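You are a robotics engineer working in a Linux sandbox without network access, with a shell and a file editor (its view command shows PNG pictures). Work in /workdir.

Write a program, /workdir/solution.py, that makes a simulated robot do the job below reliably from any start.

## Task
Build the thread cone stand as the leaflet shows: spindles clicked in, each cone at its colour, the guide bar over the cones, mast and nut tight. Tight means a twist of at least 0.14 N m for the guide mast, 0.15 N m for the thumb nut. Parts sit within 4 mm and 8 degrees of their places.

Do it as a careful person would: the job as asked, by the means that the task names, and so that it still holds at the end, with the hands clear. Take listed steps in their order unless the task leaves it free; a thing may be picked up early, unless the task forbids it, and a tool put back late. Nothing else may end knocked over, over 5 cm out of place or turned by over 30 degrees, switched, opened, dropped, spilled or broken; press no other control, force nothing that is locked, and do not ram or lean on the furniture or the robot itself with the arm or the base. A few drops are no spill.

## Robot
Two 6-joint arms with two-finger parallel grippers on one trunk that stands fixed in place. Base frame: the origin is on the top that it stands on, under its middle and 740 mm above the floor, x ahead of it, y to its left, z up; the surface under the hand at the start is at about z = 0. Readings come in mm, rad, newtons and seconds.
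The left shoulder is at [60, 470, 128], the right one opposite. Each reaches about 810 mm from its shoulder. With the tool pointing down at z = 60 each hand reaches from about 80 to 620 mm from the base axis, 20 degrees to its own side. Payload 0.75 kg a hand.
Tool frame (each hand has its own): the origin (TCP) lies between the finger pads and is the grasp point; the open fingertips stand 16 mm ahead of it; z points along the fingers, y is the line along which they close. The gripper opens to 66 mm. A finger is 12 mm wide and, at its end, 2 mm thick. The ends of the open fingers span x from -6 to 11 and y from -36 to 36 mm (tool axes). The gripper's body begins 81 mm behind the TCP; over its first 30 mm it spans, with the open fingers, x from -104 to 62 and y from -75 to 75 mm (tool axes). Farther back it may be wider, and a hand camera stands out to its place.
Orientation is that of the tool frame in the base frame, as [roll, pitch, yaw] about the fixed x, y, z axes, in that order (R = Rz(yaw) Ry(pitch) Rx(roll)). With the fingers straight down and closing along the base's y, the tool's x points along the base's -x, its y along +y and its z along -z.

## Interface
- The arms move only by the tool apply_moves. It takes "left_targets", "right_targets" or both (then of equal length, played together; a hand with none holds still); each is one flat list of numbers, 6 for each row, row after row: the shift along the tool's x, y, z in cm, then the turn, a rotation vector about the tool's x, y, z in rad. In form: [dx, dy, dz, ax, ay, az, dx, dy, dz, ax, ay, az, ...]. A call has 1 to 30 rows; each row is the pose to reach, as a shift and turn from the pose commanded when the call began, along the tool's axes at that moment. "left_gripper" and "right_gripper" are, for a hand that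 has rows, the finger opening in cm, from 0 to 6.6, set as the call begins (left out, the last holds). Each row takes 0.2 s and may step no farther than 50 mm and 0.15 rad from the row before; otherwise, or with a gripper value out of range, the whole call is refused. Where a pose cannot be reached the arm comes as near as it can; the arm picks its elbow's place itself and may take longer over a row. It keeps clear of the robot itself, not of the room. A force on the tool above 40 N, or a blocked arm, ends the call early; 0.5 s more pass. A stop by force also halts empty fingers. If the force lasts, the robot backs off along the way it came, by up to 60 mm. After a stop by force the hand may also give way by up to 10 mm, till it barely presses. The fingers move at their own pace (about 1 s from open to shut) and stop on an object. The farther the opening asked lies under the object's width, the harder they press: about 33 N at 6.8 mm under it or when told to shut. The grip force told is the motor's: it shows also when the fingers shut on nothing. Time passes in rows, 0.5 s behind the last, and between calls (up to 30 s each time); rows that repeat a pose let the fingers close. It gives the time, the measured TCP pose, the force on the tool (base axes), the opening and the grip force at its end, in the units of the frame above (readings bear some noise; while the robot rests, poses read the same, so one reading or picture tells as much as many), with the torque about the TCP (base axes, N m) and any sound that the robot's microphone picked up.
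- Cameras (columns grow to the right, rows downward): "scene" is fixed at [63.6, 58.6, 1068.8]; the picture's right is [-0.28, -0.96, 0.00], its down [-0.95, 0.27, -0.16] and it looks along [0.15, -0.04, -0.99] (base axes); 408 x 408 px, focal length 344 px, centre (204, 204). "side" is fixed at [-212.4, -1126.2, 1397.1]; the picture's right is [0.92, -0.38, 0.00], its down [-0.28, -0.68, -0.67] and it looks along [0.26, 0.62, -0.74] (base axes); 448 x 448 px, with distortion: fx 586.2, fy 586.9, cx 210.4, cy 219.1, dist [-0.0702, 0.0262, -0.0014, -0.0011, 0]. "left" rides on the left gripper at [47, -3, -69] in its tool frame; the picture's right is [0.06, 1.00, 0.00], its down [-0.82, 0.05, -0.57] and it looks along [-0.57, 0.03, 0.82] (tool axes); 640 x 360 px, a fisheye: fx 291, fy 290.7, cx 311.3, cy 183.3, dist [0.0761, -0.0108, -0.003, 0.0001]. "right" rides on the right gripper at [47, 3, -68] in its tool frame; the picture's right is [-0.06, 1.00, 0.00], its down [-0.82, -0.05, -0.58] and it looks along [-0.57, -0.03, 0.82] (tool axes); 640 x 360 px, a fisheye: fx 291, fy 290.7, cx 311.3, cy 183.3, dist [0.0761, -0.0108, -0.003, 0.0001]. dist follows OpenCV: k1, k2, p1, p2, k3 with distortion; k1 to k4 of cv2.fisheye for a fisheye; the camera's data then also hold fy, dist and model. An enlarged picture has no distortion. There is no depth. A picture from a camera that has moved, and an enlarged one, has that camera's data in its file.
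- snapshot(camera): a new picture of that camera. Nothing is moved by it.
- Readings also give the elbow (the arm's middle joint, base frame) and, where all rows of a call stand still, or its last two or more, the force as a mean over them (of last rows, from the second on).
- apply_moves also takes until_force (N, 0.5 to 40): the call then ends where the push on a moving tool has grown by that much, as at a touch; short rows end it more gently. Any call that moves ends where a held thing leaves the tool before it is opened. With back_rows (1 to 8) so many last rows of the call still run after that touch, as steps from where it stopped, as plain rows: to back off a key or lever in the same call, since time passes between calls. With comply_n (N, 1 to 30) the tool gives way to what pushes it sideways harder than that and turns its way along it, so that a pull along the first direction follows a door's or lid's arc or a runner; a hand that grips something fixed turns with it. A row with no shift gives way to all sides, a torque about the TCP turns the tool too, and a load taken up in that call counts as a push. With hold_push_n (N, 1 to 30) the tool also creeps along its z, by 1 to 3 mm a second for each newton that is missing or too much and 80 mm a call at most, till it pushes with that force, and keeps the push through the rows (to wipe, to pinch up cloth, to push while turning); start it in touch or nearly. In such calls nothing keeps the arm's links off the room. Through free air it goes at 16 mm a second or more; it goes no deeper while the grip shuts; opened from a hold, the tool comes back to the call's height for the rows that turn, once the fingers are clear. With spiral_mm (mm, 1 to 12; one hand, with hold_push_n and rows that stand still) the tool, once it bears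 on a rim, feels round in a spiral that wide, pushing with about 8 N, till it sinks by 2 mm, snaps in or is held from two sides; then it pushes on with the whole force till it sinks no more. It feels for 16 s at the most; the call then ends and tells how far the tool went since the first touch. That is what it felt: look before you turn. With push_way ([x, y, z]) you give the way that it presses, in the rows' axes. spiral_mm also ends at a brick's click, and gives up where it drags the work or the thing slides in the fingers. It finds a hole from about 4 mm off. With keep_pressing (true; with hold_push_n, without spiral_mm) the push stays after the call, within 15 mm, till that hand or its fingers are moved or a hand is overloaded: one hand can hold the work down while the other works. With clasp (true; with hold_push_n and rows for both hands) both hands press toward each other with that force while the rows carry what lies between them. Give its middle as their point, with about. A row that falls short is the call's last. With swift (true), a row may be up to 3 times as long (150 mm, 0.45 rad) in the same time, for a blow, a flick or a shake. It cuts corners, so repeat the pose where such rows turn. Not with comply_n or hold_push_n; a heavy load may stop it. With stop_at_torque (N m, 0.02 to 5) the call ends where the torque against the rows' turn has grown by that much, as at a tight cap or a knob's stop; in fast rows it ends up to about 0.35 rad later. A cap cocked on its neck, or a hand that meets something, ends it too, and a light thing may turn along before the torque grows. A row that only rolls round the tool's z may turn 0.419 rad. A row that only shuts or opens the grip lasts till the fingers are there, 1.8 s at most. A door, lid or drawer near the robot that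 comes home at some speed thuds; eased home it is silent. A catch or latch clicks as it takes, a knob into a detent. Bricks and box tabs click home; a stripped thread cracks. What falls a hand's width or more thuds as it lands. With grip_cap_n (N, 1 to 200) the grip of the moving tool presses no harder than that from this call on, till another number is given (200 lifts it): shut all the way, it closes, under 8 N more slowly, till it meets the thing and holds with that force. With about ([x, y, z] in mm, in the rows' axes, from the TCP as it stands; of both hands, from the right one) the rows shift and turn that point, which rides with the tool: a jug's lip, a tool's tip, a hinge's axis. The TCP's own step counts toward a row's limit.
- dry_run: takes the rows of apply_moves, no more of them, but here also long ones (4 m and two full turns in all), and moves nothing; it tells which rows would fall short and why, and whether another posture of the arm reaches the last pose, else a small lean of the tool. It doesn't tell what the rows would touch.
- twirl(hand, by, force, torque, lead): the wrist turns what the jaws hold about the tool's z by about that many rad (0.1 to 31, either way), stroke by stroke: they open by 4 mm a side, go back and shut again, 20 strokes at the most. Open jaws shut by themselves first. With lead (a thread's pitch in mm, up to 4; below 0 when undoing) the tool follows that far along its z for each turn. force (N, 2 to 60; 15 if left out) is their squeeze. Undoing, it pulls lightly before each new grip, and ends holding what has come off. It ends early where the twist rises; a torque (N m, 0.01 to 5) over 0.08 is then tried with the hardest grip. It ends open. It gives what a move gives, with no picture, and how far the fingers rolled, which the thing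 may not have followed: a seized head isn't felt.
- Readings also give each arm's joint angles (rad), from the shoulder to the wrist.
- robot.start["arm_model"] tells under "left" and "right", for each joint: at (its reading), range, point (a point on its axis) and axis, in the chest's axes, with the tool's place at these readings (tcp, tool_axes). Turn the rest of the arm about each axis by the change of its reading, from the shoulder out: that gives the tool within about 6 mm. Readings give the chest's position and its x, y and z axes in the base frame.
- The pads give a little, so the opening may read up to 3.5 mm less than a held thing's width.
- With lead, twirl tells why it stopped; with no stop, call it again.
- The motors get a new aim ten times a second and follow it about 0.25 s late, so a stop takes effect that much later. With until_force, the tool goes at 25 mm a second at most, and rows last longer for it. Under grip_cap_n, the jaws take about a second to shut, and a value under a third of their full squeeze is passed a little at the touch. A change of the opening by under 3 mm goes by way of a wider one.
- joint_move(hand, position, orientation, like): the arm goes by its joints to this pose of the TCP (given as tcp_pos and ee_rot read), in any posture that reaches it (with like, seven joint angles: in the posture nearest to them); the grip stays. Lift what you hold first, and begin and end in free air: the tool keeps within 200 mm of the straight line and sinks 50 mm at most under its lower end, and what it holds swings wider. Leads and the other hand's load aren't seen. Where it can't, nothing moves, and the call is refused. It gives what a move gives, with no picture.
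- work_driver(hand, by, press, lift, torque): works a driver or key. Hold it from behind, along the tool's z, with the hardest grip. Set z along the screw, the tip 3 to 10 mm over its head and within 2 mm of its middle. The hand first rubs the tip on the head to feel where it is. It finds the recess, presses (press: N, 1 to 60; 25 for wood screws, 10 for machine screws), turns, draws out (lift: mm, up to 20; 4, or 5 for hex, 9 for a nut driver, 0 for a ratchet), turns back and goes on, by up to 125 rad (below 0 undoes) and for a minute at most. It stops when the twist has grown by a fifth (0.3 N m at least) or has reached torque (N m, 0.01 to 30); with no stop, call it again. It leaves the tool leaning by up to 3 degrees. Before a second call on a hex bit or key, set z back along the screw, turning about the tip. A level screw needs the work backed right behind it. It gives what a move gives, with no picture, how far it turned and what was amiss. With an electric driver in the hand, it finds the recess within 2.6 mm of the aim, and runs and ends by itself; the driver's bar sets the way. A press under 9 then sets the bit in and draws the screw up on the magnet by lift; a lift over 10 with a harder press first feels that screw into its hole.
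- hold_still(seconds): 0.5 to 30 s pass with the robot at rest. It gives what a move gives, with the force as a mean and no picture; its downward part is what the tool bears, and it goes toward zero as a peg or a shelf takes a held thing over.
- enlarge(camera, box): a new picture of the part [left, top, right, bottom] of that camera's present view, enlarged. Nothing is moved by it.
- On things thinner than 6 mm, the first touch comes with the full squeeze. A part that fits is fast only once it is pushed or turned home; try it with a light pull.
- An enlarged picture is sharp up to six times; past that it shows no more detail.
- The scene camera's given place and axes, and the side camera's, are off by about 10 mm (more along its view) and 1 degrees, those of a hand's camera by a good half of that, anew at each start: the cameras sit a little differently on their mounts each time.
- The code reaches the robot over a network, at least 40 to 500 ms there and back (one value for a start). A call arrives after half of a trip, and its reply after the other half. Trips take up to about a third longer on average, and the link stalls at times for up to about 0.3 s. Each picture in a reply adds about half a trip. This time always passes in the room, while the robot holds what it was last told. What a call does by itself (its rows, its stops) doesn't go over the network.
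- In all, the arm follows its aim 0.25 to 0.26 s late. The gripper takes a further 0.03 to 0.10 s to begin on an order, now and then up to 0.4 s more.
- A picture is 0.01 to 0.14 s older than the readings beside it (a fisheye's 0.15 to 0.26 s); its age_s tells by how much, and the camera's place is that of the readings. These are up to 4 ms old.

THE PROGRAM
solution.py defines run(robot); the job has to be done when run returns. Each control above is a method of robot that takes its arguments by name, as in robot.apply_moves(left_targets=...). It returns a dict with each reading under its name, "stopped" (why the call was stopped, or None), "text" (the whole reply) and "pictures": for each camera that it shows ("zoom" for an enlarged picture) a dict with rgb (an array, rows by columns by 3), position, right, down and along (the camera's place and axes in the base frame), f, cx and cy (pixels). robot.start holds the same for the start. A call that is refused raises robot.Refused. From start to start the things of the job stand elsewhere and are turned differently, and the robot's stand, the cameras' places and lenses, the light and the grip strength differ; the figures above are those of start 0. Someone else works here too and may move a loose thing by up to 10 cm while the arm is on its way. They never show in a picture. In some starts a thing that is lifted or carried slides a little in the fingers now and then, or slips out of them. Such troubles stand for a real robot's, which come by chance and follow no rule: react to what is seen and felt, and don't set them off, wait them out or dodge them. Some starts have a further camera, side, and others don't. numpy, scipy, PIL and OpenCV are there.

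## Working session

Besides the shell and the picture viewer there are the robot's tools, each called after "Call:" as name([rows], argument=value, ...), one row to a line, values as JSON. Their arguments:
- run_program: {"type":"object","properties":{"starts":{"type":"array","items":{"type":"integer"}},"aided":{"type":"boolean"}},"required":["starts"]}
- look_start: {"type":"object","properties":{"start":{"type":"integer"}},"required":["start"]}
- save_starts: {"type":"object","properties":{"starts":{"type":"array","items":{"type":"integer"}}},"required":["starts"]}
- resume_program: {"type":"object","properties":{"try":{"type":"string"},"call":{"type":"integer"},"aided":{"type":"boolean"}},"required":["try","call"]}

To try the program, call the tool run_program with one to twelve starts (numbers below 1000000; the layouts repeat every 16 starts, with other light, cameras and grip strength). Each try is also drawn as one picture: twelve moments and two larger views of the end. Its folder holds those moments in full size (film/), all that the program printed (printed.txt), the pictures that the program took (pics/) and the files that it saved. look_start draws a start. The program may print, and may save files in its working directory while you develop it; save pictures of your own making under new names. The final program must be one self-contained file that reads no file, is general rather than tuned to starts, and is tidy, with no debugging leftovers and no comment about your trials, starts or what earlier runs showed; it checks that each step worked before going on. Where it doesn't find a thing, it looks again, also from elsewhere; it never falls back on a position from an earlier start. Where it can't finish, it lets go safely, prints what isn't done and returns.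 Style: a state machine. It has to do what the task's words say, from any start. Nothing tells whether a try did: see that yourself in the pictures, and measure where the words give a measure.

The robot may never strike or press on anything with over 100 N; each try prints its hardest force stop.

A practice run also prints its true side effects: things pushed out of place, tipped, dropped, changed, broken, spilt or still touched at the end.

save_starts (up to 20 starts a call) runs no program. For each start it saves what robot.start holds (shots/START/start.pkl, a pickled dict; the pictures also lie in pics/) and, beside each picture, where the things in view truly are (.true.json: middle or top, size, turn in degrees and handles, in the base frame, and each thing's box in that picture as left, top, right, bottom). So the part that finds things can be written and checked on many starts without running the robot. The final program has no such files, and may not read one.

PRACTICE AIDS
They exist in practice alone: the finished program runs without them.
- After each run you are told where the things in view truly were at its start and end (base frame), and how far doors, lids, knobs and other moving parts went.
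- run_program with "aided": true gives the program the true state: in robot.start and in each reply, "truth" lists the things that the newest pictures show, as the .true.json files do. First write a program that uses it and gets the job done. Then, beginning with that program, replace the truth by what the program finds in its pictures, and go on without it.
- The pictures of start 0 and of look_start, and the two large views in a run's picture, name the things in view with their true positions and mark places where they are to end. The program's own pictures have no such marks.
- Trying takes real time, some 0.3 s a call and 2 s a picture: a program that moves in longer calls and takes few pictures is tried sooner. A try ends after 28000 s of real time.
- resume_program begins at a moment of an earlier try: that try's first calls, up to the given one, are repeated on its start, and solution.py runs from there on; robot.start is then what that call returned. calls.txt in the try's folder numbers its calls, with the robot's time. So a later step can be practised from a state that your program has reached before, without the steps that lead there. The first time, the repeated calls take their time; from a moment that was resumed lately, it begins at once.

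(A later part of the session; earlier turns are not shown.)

```bash
cd /workdir; cat src/d_locate.py src/e_fingers.py src/f_room.py
```

```text
# ---------------------------------------------------------------- locating a camera by the base and the mat

class Edges:
    """Short straight edge pieces. Seen from above, each is brighter to the left of its run."""

    def __init__(self, lines):
        pieces = []
        for a, b, kind, channel, step in lines:
            a, b = np.array(a, float), np.array(b, float)
            n = max(1, round(length(b - a) / step))
            pieces += [(a + (b - a) * (i + 0.1) / n, a + (b - a) * (i + 0.9) / n, kind, channel) for i in range(n)]
        self.a, self.b, self.kind, self.channel = (np.array(column) for column in zip(*pieces))


def outline(x0, x1, y0, y1, z, inset=0.0):
    """The four sides of a rectangle, counter-clockwise, each shortened by inset at both ends."""
    corners = np.array([(x1, y0, z), (x1, y1, z), (x0, y1, z), (x0, y0, z)], float)
    sides = zip(corners, np.roll(corners, -1, 0))
    return [(a + unit(b - a) * inset, b - unit(b - a) * inset) for a, b in sides]


def base_edges():
    lines = [(a, b, "base", 1, 14) for a, b in outline(-BASE_HALF[0], BASE_HALF[0], -BASE_HALF[1], BASE_HALF[1], BASE_TOP)]
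    lines += [(a, b, "label", -1, 12) for y in SEATS for a, b in outline(-44.4, -31.6, y - 19.4, y + 19.4, BASE_TOP, 2.5)]
    return Edges(lines)


def mat_edges():
    lines = [(b, a, "mat", 0, 20) for a, b in outline(-149.0, 149.0, -398.4, 398.4, MAT_TOP)]
    lines += [((x, -380, MAT_TOP), (x, 380, MAT_TOP), "grid", 1, 20) for x in (np.arange(14) - 6.5) * 19.96]
    lines += [((-130, y, MAT_TOP), (130, y, MAT_TOP), "grid", 1, 20) for y in np.arange(-19, 20) * 19.975]
    return Edges(lines)


def base_picture(per_mm, margin=20):
    """The base from above as logarithmic colours; the labels are left blank, their frames drawn."""
    k = 8
    half = BASE_HALF + margin
    image = np.full((int(2 * half[0] * k), int(2 * half[1] * k), 3), MAT_COLOUR, np.float32)

    def paint(x0, x1, y0, y1, colour):
        image[int((x0 + half[0]) * k):int((x1 + half[0]) * k), int((y0 + half[1]) * k):int((y1 + half[1]) * k)] = colour

    paint(-BASE_HALF[0], BASE_HALF[0], -BASE_HALF[1], BASE_HALF[1], BASE_COLOUR)
    for y, colour in zip(SEATS, THREAD_COLOURS.values()):
        paint(-45, -31, y - 20, y + 20, (215, 205, 185))
        paint(-44.3, -31.7, y - 19.3, y + 19.3, colour)
        cv2.circle(image, (int((y + half[1]) * k), int(half[0] * k)), int(3.3 * k), (35, 42, 35), -1)
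    image = cv2.resize(image, None, fx=per_mm / k, fy=per_mm / k, interpolation=cv2.INTER_AREA)
    return np.log(cv2.GaussianBlur(image, (0, 0), max(0.7, 0.6 * per_mm)) + 20)


def cells(half, per_mm):
    return (np.arange(int(round(2 * half * per_mm))) + 0.5) / per_mm - half


def search_flat(view, picture, z, around, reach, angles, mix=np.eye(3)):
    """The best match for a flat thing's picture (4 mm to a pixel) near a flat pose: its score and its pose."""
    best = (-1.0, around)
    x, y = (cells(2 * size + reach, 0.25) for size in picture.shape[:2])
    for angle in angles:
        T = around @ flat_pose(0, 0, angle)
        image = np.log(view.from_above(shifted(T, z * UP), x, y)[0] + 20) @ mix
        match = cv2.matchTemplate(image.astype(np.float32), picture, cv2.TM_CCOEFF_NORMED)
        i, j = np.unravel_index(match.argmax(), match.shape)
        if match[i, j] > best[0]:
            best = (match[i, j], T @ flat_pose(4 * i - reach, 4 * j - reach, 0))
    return best


class Bench:
    """The mat and the stand's base. Their edges tell where a camera truly is."""

    MARKS = ([(0, y, 9, 9) for y in SEATS] + [(-38, y + end, 11, 12) for y in SEATS for end in (-16, 16)]
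             + [(x, y, 12, 12) for x in (-50, 50) for y in (-155, 155)])

    def __init__(self):
        self.base = self.mat = None
        self.base_edges, self.mat_edges = base_edges(), mat_edges()
        self.pictures = {per_mm: base_picture(per_mm) for per_mm in (0.25, 1, 2)}

    def search_base(self, view, around, reach, angles):
        return search_flat(view, self.pictures[0.25], BASE_TOP, around, reach, angles)

    def search_mat(self, view):
        """The mat is the green rectangle round the base."""
        picture = np.outer(*(np.abs(cells(half + 16, 0.25)) < half for half in MAT_HALF)).astype(np.float32)
        return search_flat(view, picture, MAT_TOP, self.base, 160, span(0.3, 0.01), np.array([-0.8, 1.0, -0.4]))

    def marks(self, view, base, reach, per_mm):
        """Holes, label ends and corners of the base that show clearly: their places and pixels."""
        top = shifted(base, BASE_TOP * UP)
        half = (BASE_HALF + 20).astype(int)
        image = np.log(view.from_above(top, cells(half[0] + reach, per_mm), cells(half[1] + reach, per_mm))[0] + 20)
        places, pixels = [], []
        for x, y, a, b in self.MARKS:
            r0, r1, c0, c1 = np.array([x - a + half[0], x + a + half[0], y - b + half[1], y + b + half[1]]).astype(int) * per_mm
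            extra = 2 * reach * per_mm
            match = cv2.matchTemplate(image[r0:r1 + extra, c0:c1 + extra], self.pictures[per_mm][r0:r1, c0:c1],
                                      cv2.TM_CCOEFF_NORMED)
            i, j = np.unravel_index(match.argmax(), match.shape)
            if match[i, j] > 0.78 and 0 < i < extra and 0 < j < extra:
                found = np.array([i + summit(*match[i - 1:i + 2, j]), j + summit(*match[i, j - 1:j + 2])]) / per_mm - reach
                places.append((x, y, BASE_TOP))
                pixels.append(view.project(carry(top, [x + found[0], y + found[1], 0])))
        return np.array(places).reshape(-1, 3), np.array(pixels).reshape(-1, 2)

    def fit_marks(self, view, spread):
        """Moves the view onto the base's marks, from up to a few centimetres off."""
        prior, x = view.T, np.zeros(6)
        for reach, per_mm, noise in ((24, 1, 3.0), (8, 2, 1.0)):
            places, pixels = self.marks(view, self.base, reach, per_mm)
            if len(places) < 5:
                view.T = prior
                return False
            points = carry(self.base, places)
            x = least_squares(lambda x: np.r_[(view.project(points, nudged(prior, x)) - pixels).ravel() / noise, x / spread],
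                              x, loss="cauchy", x_scale=spread).x
            view.T = nudged(prior, x)
        return True

    def base_colour(self, view):
        """The base's colour in this picture, as a logarithm; from the mat if the base is out of view."""
        for T, points, gain in ((self.base, grid(span(25, 6) + 8, span(145, 10), [BASE_TOP]), 1.0),
                                (self.mat, grid(span(140, 10), span(390, 10), [MAT_TOP]), BASE_COLOUR / MAT_COLOUR)):
            if T is None:
                continue
            uv = view.project(carry(T, points))
            colours = sample(view.rgb, uv[view.inside(uv, 2)]) + 2
            green = colours[(colours[:, 1] > 1.03 * colours[:, 0]) & (colours[:, 1] > 35)]
            if len(green) > 25:
                green = green[green[:, 1] > 0.75 * np.percentile(green[:, 1], 90 if T is self.base else 55)]
                return np.log(np.median(green, 0) * gain)
        return np.log(BASE_COLOUR)

    def measure(self, view, T, edges, reach, reference):
        """Where the edge pieces show: their middles, the pixels found and the normals in the picture."""
        run = np.linspace(0, 1, 11)[None, :, None]
        points = carry(T, edges.a[:, None] * (1 - run) + edges.b[:, None] * run)
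        middles, uv = points[:, 5], view.project(points)
        sight = unit(middles - view.eye)
        is_grid = edges.kind == "grid"
        usable = view.inside(uv, reach + 4).all(1) & (sight @ view.T[:3, 2] > 0.3) & (sight[:, 2] < -0.3)
        usable &= length(uv[:, -1] - uv[:, 0]) > np.where(is_grid, 10, 4)
        for height in (0, BASE_TOP - MAT_TOP):
            local = carry(inverse(self.base), middles + sight * height / np.minimum(sight[:, 2:], -0.1))
            usable &= ~(is_grid & (np.abs(local[:, :2]) < BASE_HALF + 8).all(1))
        middles, uv, kind, channel = middles[usable], uv[usable], edges.kind[usable], edges.channel[usable]
        rows = np.arange(len(uv))
        normals = unit(uv[:, -1] - uv[:, 0]) @ np.array([[0.0, -1.0], [1.0, 0.0]])
        if not len(rows):
            return middles, uv[:, 5], normals
        offsets = span(reach + 4, 0.5)
        patches = sample(view.rgb, uv[:, :, None] + normals[:, None, None] * offsets[:, None])
        profiles = patches.mean(1)
        slopes = 2 * gaussian_filter1d(profiles, 1.6, axis=1, order=1)
        ridges = -4 * gaussian_filter1d(profiles[..., 1], 2.0, axis=1, order=2, truncate=6)
        inward = profiles[:, -3:].mean(1) - profiles[:, :3].mean(1)
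        response = np.select([kind[:, None] == "grid", kind[:, None] == "label"],
                             [ridges, (slopes * unit(inward)[:, None]).sum(-1)], slopes[rows, :, channel])
        j = response[:, 8:-8].argmax(1) + 8
        before, peak, after = response[rows, j - 1], response[rows, j], response[rows, j + 1]
        found = uv[:, 5] + normals * (offsets[j] + 0.5 * summit(before, peak, after))[:, None]
        right, left = (np.log(profiles[rows, j + side] + 2) - reference for side in (-6, 6))
        even = np.all([patches[rows, :, j + side, 1].std(1) < 0.1 * profiles[rows, j + side, 1] for side in (-6, 6)], 0)

        def green(colour, darkest, brightest):
            return (colour[:, 1] - colour[:, 0] > -0.05) & (colour[:, 1] > darkest) & (colour[:, 1] < brightest)

        fits = np.select(
            [kind == "base", kind == "mat", kind == "grid"],
            [green(left, -0.4, 0.3) & green(right, -1.2, -0.2) & even,
             green(right, -1.1, -0.3) & (left[:, 0] - right[:, 0] > 0.3) & even,
             green(left, -1.1, -0.3) & green(right, -1.1, -0.3) & even & (np.abs(left - right)[:, 1] < 0.04) & (peak > 0.6)],
            green(right, -0.4, 0.3) & even & (peak > 10))
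        good = fits & (peak > before) & (peak >= after)
        return middles[good], found[good], normals[good]

    def fit_edges(self, view, doubt, base_doubt=0.05, reaches=(7, 4, 2.5)):
        """Refines the view's pose from a prediction with covariance doubt. The base may have slid
        on the mat by base_doubt (mm). Gives the information gained, the base's pose and the number
        of pieces that agree on the base and on the mat."""
        prior, base_prior, x = view.T, self.base, np.zeros(9)
        firmness = block_diag(np.linalg.inv(doubt), np.diag(np.array([base_doubt, base_doubt, base_doubt / 150]) ** -2.0))
        steps = np.diag([1e-2] * 3 + [1e-5] * 3 + [1e-2, 1e-2, 1e-5])
        base = base_prior
        for reach in reaches:
            reference = self.base_colour(view)
            sets = [self.measure(view, base, self.base_edges, reach, reference)]
            if self.mat is not None:
                sets.append(self.measure(view, self.mat, self.mat_edges, reach, reference))
            points, found, normals = (np.concatenate(column) for column in zip(*sets))
            on_base = np.arange(len(points)) < len(sets[0][0])
            local = carry(inverse(base), points)

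            def misfits(x):
                now = np.where(on_base[:, None], carry(base_prior @ flat_pose(*x[6:]), local), points)
                return ((view.project(now, nudged(prior, x[:6])) - found) * normals).sum(1)

            r = misfits(x)
            J = np.stack([(misfits(x + step) - r) / step.max() for step in steps], 1)
            noise = np.where(on_base, 0.7, 1.0) * max(0.16 * reach, 0.4)
            change, trust = np.zeros(9), np.ones(len(r))
            for _ in range(10):
                weighted = J * (trust / noise ** 2)[:, None]
                change = -np.linalg.solve(weighted.T @ J + firmness, weighted.T @ r + firmness @ x)
                trust = 1 / (1 + ((r + J @ change) / (2 * noise)) ** 2) ** 2
            x = x + change
            view.T, base = nudged(prior, x[:6]), base_prior @ flat_pose(*x[6:])
        agree = trust > 0.4
        return (weighted.T @ J)[:6, :6], base, int((agree & on_base).sum()), int((agree & ~on_base).sum())


# ---------------------------------------------------------------- locating a hand's camera by its own fingers

FINGER_OUTLINE = np.array([(14.6, 15.0, -15.0), (8.7, 1.4, 15.3), (8.55, -0.1, 15.4), (-1.3, -0.1, 15.2), (-23.2, 6.0, -45.0)])


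def finger_points(opening):
    """Points on the outline of both fingers, and for each a neighbour to whose right the finger lies."""
    points, neighbours = [], []
    for side in (-1, 1):
        corners = (FINGER_OUTLINE + [0, opening / 2, 0]) * [1, side, 1]
        for k, count in ((0, 10), (2, 5), (3, 14)):
            a, b = corners[k], corners[k + 1]
            run = a + (b - a) * np.linspace(0.2, 0.85, count)[:, None]
            points.append(run)
            neighbours.append(run - side * unit(b - a))
    return np.concatenate(points), np.concatenate(neighbours)


def fit_mount(calibration, shots):
    """Teaches the calibration the camera's place on the hand, from (view, opening) pairs."""
    prior, x = calibration.mount(), np.zeros(6)
    spread = np.r_[[4.0] * 3, [0.03] * 3]
    for reach in (20, 10, 4, 2):
        found = []
        for view, opening in shots:
            points, neighbours = finger_points(opening)
            uv = view.project(points, nudged(prior, x))
            normals = unit(view.project(neighbours, nudged(prior, x)) - uv) @ np.array([[0.0, -1.0], [1.0, 0.0]])
            offsets = span(reach + 3, 0.5)
            profiles = sample(view.rgb, uv[:, None] + normals[:, None] * offsets[:, None]).mean(-1)
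            slopes = gaussian_filter1d(profiles, 1.6, axis=1, order=1)
            dark = np.percentile(view.rgb.mean(-1), 33) + 20
            j = (slopes[:, 6:-6] * (profiles[:, :-12] < dark)).argmax(1) + 6
            rows = np.arange(len(j))
            good = (slopes[rows, j] > 2) & (profiles[rows, j - 6] < dark) & view.inside(uv, reach)
            shift = offsets[j] + 0.5 * summit(*(slopes[rows, j + k] for k in (-1, 0, 1)))
            found.append((view, points[good], (uv + normals * shift[:, None])[good], normals[good]))

        def misfits(x):
            rows = [((view.project(points, nudged(prior, x)) - pixels) * normals).sum(1) for view, points, pixels, normals in found]
            return np.r_[np.concatenate(rows) / max(0.15 * reach, 0.4), x / spread]

        fit = least_squares(misfits, x, loss="cauchy", x_scale=spread)
        x = fit.x
    if (np.abs(fit.fun) < 2).sum() < 25 * len(shots):
        raise Trouble("the fingers do not show clearly")
    calibration.learn_mount(nudged(prior, x), fit.jac.T @ fit.jac)


# ---------------------------------------------------------------- keeping clear of things

def block(T, half, round_=False):
    """An obstacle: a box, or a cylinder along z, with its middle at T."""
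    return inverse(T), np.array(half, float), round_


def post(x, y, radius, top):
    return block(flat_pose(x, y, 0, top / 2), (radius, radius, top / 2), True)


def hand_balls(opening):
    """Balls (x, y, z, radius) that fill the hand, with some margin everywhere but at the fingertips."""
    balls = []
    for z in (14, 10, 5, -2, -10, -20, -32, -45, -55, -68):
        back, front, inner, outer = (np.interp(-z, (-15, 15, 45, 55, 68), values) for values in
                                     ((-1.5, -12, -23, -26, -17), (8.7, 15, 26, 31, 24), (0, 3, 6, 7, 7), (1.5, 15, 27, 28, 28)))
        radius = 0.55 * (outer - inner)
        balls += [(x, side * (opening + inner + outer) / 2, z, radius)
                  for x in np.linspace(back + 0.8 * radius, front - 0.8 * radius, 4) for side in (-1, 1)]
    balls += [(x, y, -91, 17) for x in (-6, 21) for y in np.linspace(-63, 63, 8)]
    balls += [(40, 0, -81, 16), (54, 0, -81, 16), (-26, -12, -98, 13), (-26, 12, -98, 13)]
    balls += [(x, y, z + 0.4 * (-90 - x), 22) for x in (-90, -57) for y in (-11, 11) for z in (-124, -152, -180)]
    balls += [(0, 0, z, 38) for z in (-135, -165, -200)]
    balls = np.array(balls, float)
    balls[:, 3] += np.clip((5 - balls[:, 2]) / 15, 0, 3)
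    return balls


def gaps(blocks, balls):
    """The least distance to any block for each set of balls (..., n, 4)."""
    points, radii = balls[..., :3].reshape(-1, 3).astype(np.float32), balls[..., 3].ravel()
    least = np.full(len(points), 60.0)
    for T, half, round_ in blocks:
        local = np.abs(points @ T[:3, :3].T.astype(np.float32) + T[:3, 3].astype(np.float32))
        near = np.nonzero((local[:, 0] < half[0] + 90) & (local[:, 1] < half[1] + 90) & (local[:, 2] < half[2] + 90))[0]
        out = local[near] - half
        if round_:
            out = np.c_[np.hypot(local[near, 0], local[near, 1]) - half[0], out[:, 2]]
        distance = length(np.maximum(out, 0)) + np.minimum(out.max(1, initial=-1e9), 0)
        least[near] = np.minimum(least[near], distance - radii[near])
    return least.reshape(balls.shape[:-1]).min(-1)


def placed(T, balls):
    points = carry(T, balls[:, :3])
    return np.concatenate([points, np.broadcast_to(balls[:, 3:], points.shape[:-1] + (1,))], -1)


class Mover:
    """Plans free ways for one arm among a list of blocks."""

    def __init__(self, arm, blocks, opening, load=None):
        self.arm, self.blocks = arm, blocks
        self.balls = hand_balls(opening) if load is None else np.r_[hand_balls(opening), load]

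    def body(self, q):
        """Balls that fill the hand, its load and the forearm in these postures."""
        _, elbow, wrist = self.arm.linkage.forward(q + self.arm.calibration.theta[:6])
        fore = elbow[..., None, :] + (wrist - elbow)[..., None, :] * np.linspace(0, 0.9, 7)[:, None]
        fore = np.concatenate([fore + self.arm.calibration.theta[10:13], np.full(fore.shape[:-1] + (1,), 45.0)], -1)
        return np.concatenate([placed(self.arm.tool_at(q), self.balls), fore], -2)

    def clearance(self, q):
        return gaps(self.blocks, self.body(q))

    def rate(self, poses, least=0.8):
        """A cost for each of n short runs of poses (n, k, 4, 4); infinite if it is out of reach or blocked."""
        q = self.arm.posture(poses)
        reached = (self.arm.linkage.slack(q).min(1) > 0.07) & (np.abs(np.diff(q, axis=1)).max((1, 2), initial=0) < 0.7)
        room = np.full(len(q), -np.inf)
        if reached.any():
            room[reached] = self.clearance(q[reached]).min(1)
        _, _, elbow, roll, pitch, spin = np.moveaxis(np.abs(q), -1, 0)
        strain = 25 * np.maximum(1.15 - elbow, 0) + 4 * roll + 25 * np.maximum(0.6 - pitch, 0) + 5 * np.maximum(spin - 2.4, 0)
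        return np.where(room > least, strain.max(1) + 60 / (2 + np.clip(room, 0, 25)), np.inf)

    def between(self, a, b, step=14.0):
        """Postures from a (left out) to b, about step apart."""
        probe = self.arm.linkage.forward(a + (b - a) * np.linspace(0, 1, 6)[:, None])[0]
        extremes = self.balls[np.r_[self.balls[:, :3].argmin(0), self.balls[:, :3].argmax(0)], :3]
        way = length(np.diff(carry(probe, extremes), axis=0)).max(1).sum()
        count = int(max(way / step, np.abs(b - a).max() / (step / 220))) + 1
        return a + (b - a) * (np.arange(1, count + 1) / count)[:, None]

    def raised(self, q, height, inward=0.0, back=0.0, aside=0.0):
        T = backed(self.arm.linkage.forward(q)[0], back)
        toward = unit((self.arm.linkage.shoulder - T[:3, 3]) * [1, 1, 0])
        lifted = self.arm.linkage.backward(shifted(T, height * UP + inward * toward + aside * np.cross(UP, toward)))
        lifted[2] = max(lifted[2], self.arm.linkage.crank + 0.25)
        return np.clip(lifted, *(self.arm.linkage.limits + [0.05, -0.05]).T)

    def exits(self, q, roundabout):
        """Short runs of postures that lead from q up and away."""
        lifts = [(30, 0, 0), (65, 0, 0), (0, 0, 60), (65, 40, 0), (110, 0, 0), (60, 0, 70), (110, 70, 0),
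                 (160, 40, 0), (160, 120, 0), (120, 40, 80), (220, 150, 0)]
        detours = np.random.default_rng(0).uniform((0, -40, 0, -80), (70, 120, 50, 80), (50, 4)) if roundabout else lifts[1:5]
        firsts = [self.raised(q, *detour) for detour in detours]
        runs = [[q]] + [[q, self.raised(q, *lift)] for lift in lifts] + [[q, first, self.raised(first, 140, 100)] for first in firsts]
        return runs + [[q, *self.arm.trail[skip:skip + 2]] for skip in (0, 1) if roundabout]

    def effort(self, way):
        """Long ways count against a route, and so does travel low over the table."""
        tcp = self.arm.linkage.forward(np.array(way))[0][:, :3, 3]
        steps, low = np.diff(tcp, axis=0), np.maximum(170 - np.minimum(tcp[1:, 2], tcp[:-1, 2]), 0)
        turning = np.abs(np.diff(way, axis=0))[:, 3:].max(1)
        return (length(steps) + 40 + 30 * turning + (length(steps[:, :2]) + 60 * turning) * low / 40).sum()

    def route(self, goal):
        """Corner postures of a free way to the goal; near its ends the margin shrinks to what is there."""
        ends = np.array([self.arm.q, goal])
        poses, room = self.arm.linkage.forward(ends)[0], self.clearance(ends)
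        legs = {}

        def free(way, margin):
            for a, b in zip(way, way[1:]):
                key = (a.tobytes(), b.tobytes())
                if key not in legs:
                    path = self.between(a, b)
                    away = difference(self.arm.linkage.forward(path)[0][:, None], poses)
                    legs[key] = self.clearance(path), length(away[..., :3]) + 100 * length(away[..., 3:])
                clearance, away = legs[key]
                if (clearance < np.minimum((room - 2 + 0.006 * margin * away).min(1), margin)).any():
                    return False
            return True

        for margin, roundabout in ((22, False), (13, False), (13, True), (6, True)):
            outs, ins = ([run for run in self.exits(q, roundabout) if free(run, margin)] for q in ends)
            for way in sorted((out + run[::-1] for out in outs for run in ins), key=self.effort)[:250]:
                if free(way, margin):
                    return way
        raise Trouble(f"the {self.arm.side} arm finds no free way")

    def go(self, goal, grip=None, pace=40.0):
        """Travels to a posture, slowly where things are near, and pauses at the corners."""
        corners, rows = self.route(goal), []
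        for a, b in zip(corners, corners[1:]):
            fine = self.between(a, b, 4.0)
            speed = np.clip(self.clearance(fine), 10, pace)
            speed = np.minimum(speed, 12 + 2.5 * np.minimum(np.arange(len(fine)), np.arange(len(fine))[::-1]))
            clock = np.floor(np.cumsum(4.0 / speed))
            rows += list(fine[:-1][np.diff(clock) > 0]) + [b, b]
        self.arm.trail = corners[::-1]
        self.arm.follow(rows, grip)
```

```bash
cd /workdir; cat src/g_shapes.py
```

```text
# ---------------------------------------------------------------- shapes, and fitting them to pictures

class Solid:
    """A shape that stands on its origin. It looks the same after each of its turns about z."""

    def __init__(self, radius, height, turns):
        self.radius, self.height = radius, height
        self.middle, self.reach = UP * height / 2, np.hypot(radius, height / 2)
        self.turns = pose(about(2, turns))

    def resting(self, x, y, level, azimuth=0.0, tilt=0.0):
        """Its pose on a level surface with its middle over x, y and its top tilted toward the azimuth."""
        R = about(2, azimuth) @ about(1, tilt)
        return pose(R, np.r_[np.array([x, y]) - (R @ self.middle)[:2], level - (self.corners @ R[2]).min()])

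    def wobble(self, T, doubt, most=0.12):
        """Likely nudges of the solid where it rests, if its place is known to about doubt (mm)."""
        hinges = [T[:3, k] * min(0.6 * doubt / lever, most) for k, lever in self.levers.items()]
        return freedom(T, carry(T, self.middle), np.diag([doubt, doubt, min(doubt, 2.0)]), hinges)

    def apart(self, A, B):
        """How far the solid's ends lie apart in two poses."""
        return length(carry(A, self.ends) - carry(B, self.ends)).max(-1)


class Slab(Solid):
    """A box that is long in y, with rings (y, radius) drawn on its top."""

    def __init__(self, width, long, height, rings=()):
        super().__init__(np.hypot(width, long) / 2, height, [0, np.pi])
        self.half, self.rings = np.array([width, long, height]) / 2, rings
        self.corners = self.middle + grid(*[(-1, 1)] * 3) * self.half
        self.ends = np.array([(0, -long / 2, 0), (0, long / 2, 0), (0, 0, height)], float)
        self.hull, self.levers = self.corners, {0: 2 * long, 1: long, 2: long / 2}
        self.body = grid(np.array([-0.3, 0.3]) * width, np.linspace(-0.47, 0.47, 10) * long, [height])

    def radius_at(self, z):
        return self.half[0] + 0 * z

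    def outline(self, eye):
        points, tangents, contour = [], [], []
        seen = np.sign(eye - self.middle) * (np.abs(eye - self.middle) > self.half)
        for along in range(3):
            i, j = (along + 1) % 3, (along + 2) % 3
            count = int(np.clip(2 * self.half[along] / 2.5, 2, 44))
            for a, b in grid((-1, 1), (-1, 1)):
                if seen[i] == a or seen[j] == b:
                    run = np.zeros((count, 3))
                    run[:, along], run[:, i], run[:, j] = cells(1, count / 2), a, b
                    points.append(self.middle + run * self.half), tangents.append(np.eye(3)[along] + 0 * run)
                    contour.append(np.full(count, (seen[i] == a) != (seen[j] == b)))
        for y, radius in self.rings if eye[2] > self.height + 0.2 * length(eye) else ():
            radial = ring(16)
            points.append(radius * radial + (0, y, self.height)), tangents.append(np.cross(UP, radial))
            contour.append(np.ones(16, bool))
        return (np.concatenate(column) for column in (points, tangents, contour))

    def hides(self, eye, points, margin=0.0):
        sight = unit(eye - points) + 1e-9
        low, high = ((self.middle + side * (self.half + margin) - points) / sight for side in (-1, 1))
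        enters, leaves = np.minimum(low, high).max(1), np.maximum(low, high).min(1)
        return (leaves > np.maximum(enters, 0.7)) & (enters < length(eye - points))

    def blocks(self, T):
        return [block(T @ pose(p=self.middle), self.half)]

    def balls(self):
        radius = 1.2 * self.half[2]
        spots = grid(np.array([-1, 1]) * (self.half[0] - 0.7 * radius), span(self.half[1] - radius, 12), [self.half[2]])
        return np.c_[spots, np.full(len(spots), radius)]


def ring(count):
    angles = np.linspace(0, 2 * np.pi, int(count), endpoint=False)
    return np.c_[np.cos(angles), np.sin(angles), 0 * angles]


class Round(Solid):
    """A solid of revolution about z. The profile (radius, z) runs from the foot to the top."""

    def __init__(self, profile, bores=(), cuts=(), crease=0.85):
        self.profile = np.array([(0, profile[0][1]), *profile, (0, profile[-1][1])], float)
        super().__init__(*self.profile.max(0), np.arange(36) * np.pi / 18)
        self.bores, self.crease = bores, crease
        self.corners = np.array([(side * radius, 0, z) for radius, z in self.profile for side in (-1, 1)])
        self.ends = np.outer([0, self.height], UP)
        self.hull = np.concatenate([radius * ring(8) + z * UP for radius, z in self.profile[1:-1]])
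        self.body = np.concatenate([0.7 * self.radius_at(z) * ring(5) + z * UP for z in self.height * np.array([0.15, 0.3, 0.5, 0.8])])
        self.levers = {0: self.reach, 1: self.reach}
        self.cuts = (0, *cuts, self.height)
        run = unit(np.diff(self.profile, axis=0))
        self.normals = np.c_[run[:, 1], -run[:, 0]]

    def radius_at(self, z):
        return np.interp(z, self.profile[:, 1] + 1e-4 * np.arange(len(self.profile)), self.profile[:, 0])

    def holds(self, points, margin=0.0):
        z = points[..., 2]
        within = np.hypot(points[..., 0], points[..., 1]) < self.radius_at(np.clip(z, 0.01, self.height - 0.01)) + margin
        return within & (z > -margin) & (z < self.height + margin)

    def outline(self, eye):
        """Points of the edges that may show from the eye, their tangents, and whether they lie on the contour."""
        points, tangents, contour = [], [], []

        def facing(k, radial, point):
            return ((eye - point) * (self.normals[k, 0] * radial + self.normals[k, 1] * UP)).sum(-1) > 0

        for k, (radius, z) in enumerate(self.profile[1:-1]):
            radial = ring(np.clip(2.2 * radius, 12, 36))
            circle = radius * radial + z * UP
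            below, above = facing(k, radial, circle), facing(k + 1, radial, circle)
            convex = self.normals[k, 0] * self.normals[k + 1, 1] > self.normals[k, 1] * self.normals[k + 1, 0]
            shown = (below != above) & convex | below & above & (self.normals[k] @ self.normals[k + 1] < self.crease)
            points.append(circle[shown]), tangents.append(np.cross(UP, radial[shown])), contour.append((below != above)[shown])
        for radius, z in self.bores:
            if (eye[2] - z) * (1 if z else -1) > 0.25 * length(eye):
                radial = ring(np.clip(2.2 * radius, 12, 36))
                points.append(radius * radial + z * UP), tangents.append(np.cross(UP, radial)), contour.append(radial[:, 0] > 2)
        for (r0, z0), (r1, z1), (outward, upward) in zip(self.profile, self.profile[1:], self.normals):
            cosine = (outward * r0 + upward * (z0 - eye[2])) / max(outward * np.hypot(eye[0], eye[1]), 1e-9)
            if z1 - z0 > 2.5 and abs(cosine) < 0.97:
                count = int(np.clip((z1 - z0) / 3.5, 2, 16))
                share = (np.arange(count)[:, None] + 0.5) / count
                for angle in np.arctan2(eye[1], eye[0]) + np.arccos(cosine) * np.array([-1, 1]):
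                    radial = np.array([np.cos(angle), np.sin(angle), 0])
                    a, b = r0 * radial + z0 * UP, r1 * radial + z1 * UP
                    points.append(a + (b - a) * share), tangents.append(unit(b - a) + 0 * share), contour.append(share[:, 0] > 0)
        points, tangents, contour = (np.concatenate(column) for column in (points, tangents, contour))
        shown = ~self.hides(eye, points, -0.25)
        return points[shown], tangents[shown], contour[shown]

    def hides(self, eye, points, margin=0.0):
        """Whether the solid stands between the eye and the points."""
        sight = unit(eye - points)
        beyond = np.maximum(((self.middle - points) * sight).sum(-1) - self.reach, 0)
        steps = np.minimum(beyond[:, None] + np.linspace(0.7, 2 * self.reach, 70), length(eye - points)[:, None])
        return self.holds(points[:, None] + sight[:, None] * steps[..., None], margin).any(1)

    def blocks(self, T):
        """Cylinders that cover the solid."""
        levels = self.cuts
        radii = [self.radius_at(np.linspace(a + 0.1, b - 0.1, 12)).max() for a, b in zip(levels, levels[1:])]
        return [block(T @ pose(p=(0, 0, (a + b) / 2)), (r, r, (b - a) / 2), True) for a, b, r in zip(levels, levels[1:], radii)]

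    def balls(self):
        """Small balls on the surface, for keeping the part clear of others while it is carried."""
        levels = np.linspace(3, self.height - 3, int(self.height / max(7, 0.6 * self.radius)) + 2)
        if self.radius < 4:
            return np.array([(0, 0, z, self.radius) for z in levels])
        return np.array([((r - 3) * np.cos(a), (r - 3) * np.sin(a), z, 3) for z, r in zip(levels, self.radius_at(levels))
                         for a in np.linspace(0, 2 * np.pi, int(4 + r / 2.5), endpoint=False)])


def fingers_hide(tool, opening, eye, points, margin=1.2):
    """Whether a finger stands between the eye and the points (all in the world)."""
    eye, points = carry(inverse(tool), eye), carry(inverse(tool), points)
    z = np.linspace(15.4 + margin, -60, 52)
    share = (z - eye[2]) / np.maximum(points[:, 2:] - eye[2], 1e-6)
    x, y = (eye[k] + (points[:, k:k + 1] - eye[k]) * share for k in (0, 1))
    depth = np.maximum(15.4 - z, 0)
    return ((share > 0) & (share < 1) & (x > -1.3 - 0.365 * depth - margin) & (x < 8.7 + 0.2 * depth + margin)
            & (np.abs(y) > opening / 2 + 0.1 * depth - margin) & (np.abs(y) < opening / 2 + 1.4 + 0.45 * depth + margin)).any(1)


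def edge_field(view, blur):
    """How clearly and in what direction (doubled angle) the picture has an edge near each pixel."""
    if "edges" not in view.cache:
        image = cv2.GaussianBlur(np.log(view.rgb + 25), (0, 0), 1.1)
        gx, gy = cv2.Sobel(image, -1, 1, 0, ksize=3) / 8, cv2.Sobel(image, -1, 0, 1, ksize=3) / 8
        field = np.dstack([(gx * gx - gy * gy).mean(-1), 2 * (gx * gy).mean(-1)])
        strength = length(field)
        nearby = cv2.dilate(strength, np.ones((5, 5), np.uint8))
        view.cache["edges"] = (field / (nearby + 0.008 ** 2)[..., None]).astype(np.float32)
    blur = round(float(blur), 1)
    if blur not in view.cache:
        view.cache[blur] = cv2.GaussianBlur(view.cache["edges"], (0, 0), blur) * np.float32(np.hypot(blur, 0.9) / 0.9)
    return view.cache[blur]


class Sighting:
    """The edges of a shape at about the pose T as one view would show them."""

    def __init__(self, shape, T, view, whole=False):
        self.view = view
        self.points, self.tangents, self.contour = shape.outline(carry(inverse(T), view.eye))
        world = carry(T, self.points)
        shown = np.ones(len(world), bool) if whole else view.inside(view.project(world), 3) & ~view.hidden(world)
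        self.points, self.tangents, self.contour = self.points[shown], self.tangents[shown], self.contour[shown]
        self.weights = np.where(self.contour, 1.0, 0.6)
        self.scale = view.scale(np.median(world[shown], 0) if shown.any() else T[:3, 3])
        self.along = unit(view.project(carry(T, self.points + 0.1 * self.tangents)) - view.project(carry(T, self.points)))
        self.normals = self.along @ np.array([[0.0, -1.0], [1.0, 0.0]])

    def likeness(self, poses, blur):
        """The weighted count of edges that show, for each of many poses."""
        uv = self.view.project(carry(poses, self.points))
        field = sample(edge_field(self.view, np.clip(blur * self.scale, 0.8, 9)), uv)
        nx, ny = self.normals.T
        return (np.minimum(field[..., 0] * (nx * nx - ny * ny) + field[..., 1] * 2 * nx * ny, 1) * self.view.inside(uv)) @ self.weights

    def measure(self, T, reach):
        """The pixel of the likeliest edge for each point, and how clear that edge is (0 to 1)."""
        uv = self.view.project(carry(T, self.points))
        reach = np.clip(reach * self.scale, 1.5, 25)
        offsets, rows = span(reach + 3, 0.5), np.arange(len(uv))
        strips = uv[:, None, None] + self.normals[:, None, None] * offsets[:, None, None] + self.along[:, None, None] * span(2, 1)[:, None]
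        profiles = sample(self.view.rgb, strips).mean(2)
        slopes = 2 * length(gaussian_filter1d(profiles, 2.0, axis=1, order=1)) / (length(profiles) + 43)
        clear = slopes / (slopes + 0.012)
        peaks = (slopes > np.roll(slopes, 1, 1)) & (slopes >= np.roll(slopes, -1, 1)) & (np.abs(offsets) <= reach)
        merit = clear * peaks * np.exp(-0.7 * (offsets / reach) ** 2)
        j = merit[:, 1:-1].argmax(1) + 1
        shift = offsets[j] + 0.5 * summit(*(slopes[rows, j + k] for k in (-1, 0, 1)))
        return uv + self.normals * shift[:, None], np.clip(2.2 * clear[rows, j] - 0.35, 0, 1) * peaks[rows, j]


def freedom(T, pivot, shifts=(), turns=()):
    """Columns of likely nudges of T: the given shifts, and the given turns about the pivot."""
    return np.array([np.r_[shift, 0, 0, 0] for shift in shifts] + [np.r_[np.cross(w, T[:3, 3] - pivot), w] for w in turns]).T


def polish(shape, T, prior, spread, views, reaches):
    """Fits the outline from the pose T. Gives the pose, the share of edges that agree, and what doubt remains."""
    u = np.linalg.lstsq(spread, difference(T, prior), rcond=None)[0]
    for reach in reaches:
        T = nudged(prior, spread @ u)
        sightings = [sighting for sighting in (Sighting(shape, T, view) for view in views) if len(sighting.points) > 5]
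        if not sightings:
            return prior, 0.0, spread
        poses = nudged(prior, (u + 1e-3 * np.r_[np.zeros((1, len(u))), np.eye(len(u))]) @ spread.T)
        columns = []
        for sighting in sightings:
            pixels, clear = sighting.measure(T, reach)
            misfit = ((sighting.view.project(carry(poses, sighting.points)) - pixels) * sighting.normals).sum(-1)
            columns.append((misfit.T / max(0.3 * reach * sighting.scale, 0.5), clear * sighting.weights, sighting.weights))
        misfit, clear, weights = (np.concatenate(column) for column in zip(*columns))
        r, J = misfit[:, 0], (misfit[:, 1:] - misfit[:, :1]) / 1e-3
        change, trust = np.zeros(len(u)), clear
        for _ in range(8):
            H = 0.3 * (J.T * trust) @ J + np.eye(len(u))
            change = -np.linalg.solve(H, 0.3 * (J.T * trust) @ r + u)
            trust = clear / (1 + ((r + J @ change) / 2) ** 2) ** 2
        u = u + change
    return nudged(prior, spread @ u), trust.sum() / max(weights.sum(), 25), spread @ np.linalg.cholesky(np.linalg.inv(H))


def fit_shape(shape, prior, spread, views, draws=1500):
    """The pose of a shape near the prior, within the freedom given by the columns of spread."""
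    sightings = [sighting for sighting in (Sighting(shape, prior, view) for view in views) if len(sighting.points) > 5]
    if not sightings:
        return prior, 0.0, spread
    dice = np.random.default_rng(0)
    wander = shape.apart(nudged(prior, spread.T), prior).max()
    pool, width = np.zeros((1, spread.shape[1])), 1.2
    for blur in (0.3 * wander, 0.15 * wander, 0.07 * wander):
        u = np.r_[pool, pool[dice.integers(len(pool), size=draws)] + width * dice.standard_normal((draws, spread.shape[1]))]
        poses = nudged(prior, u @ spread.T)
        merit = sum(sighting.likeness(poses, blur) for sighting in sightings) - 0.3 * (u ** 2).sum(1)
        pool, width = u[np.argsort(-merit)[:25]], width * 0.35
    starts = []
    for T in nudged(prior, pool @ spread.T):
        if all(shape.apart(T, other) > 1.5 for other in starts):
            starts.append(T)
    fits = [polish(shape, T, prior, spread, views, (1.6, 0.9, 0.5, 0.3)) for T in starts[:3]]
    return max(fits, key=lambda fit: fit[1])


MAST = Round([(12.5, 0), (12.5, 28), (6, 32), (6, 130), (11.9, 130), (11.9, 150), (3, 150), (3, 165.5), (2, 167)], [(5, 0)], (32, 130, 150))
SPINDLE = Round([(2, 0), (3, 1.2), (3, 78.8), (2, 80)])
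ADAPTER = Round([(17, 0), (17, 8), (13, 8), (9.9, 34)], [(3.6, 0), (3.6, 34)], (8, 21))
CONE = Round([(17.5, 0), (17.5, 5), (21, 5), (23.5, 10), (17.5, 68), (15.2, 72), (9, 72), (8, 82)], [(14, 0), (4.3, 82)],
             (30, 50, 72), 0.3)
NUT = Round([(13.8, 0), (13.8, 13), (12, 16)])
BAR = Slab(20, 264, 9, [(0, 3.5)] + [(y, 6) for y in SEATS])
RACK = Slab(28, 171, 20, [(y, 4) for y in RACK_HOLES])
BASE = Slab(*2 * BASE_HALF, BASE_TOP)
STUD = Round([(4, 0), (4, 9.5), (3, 11)])
```

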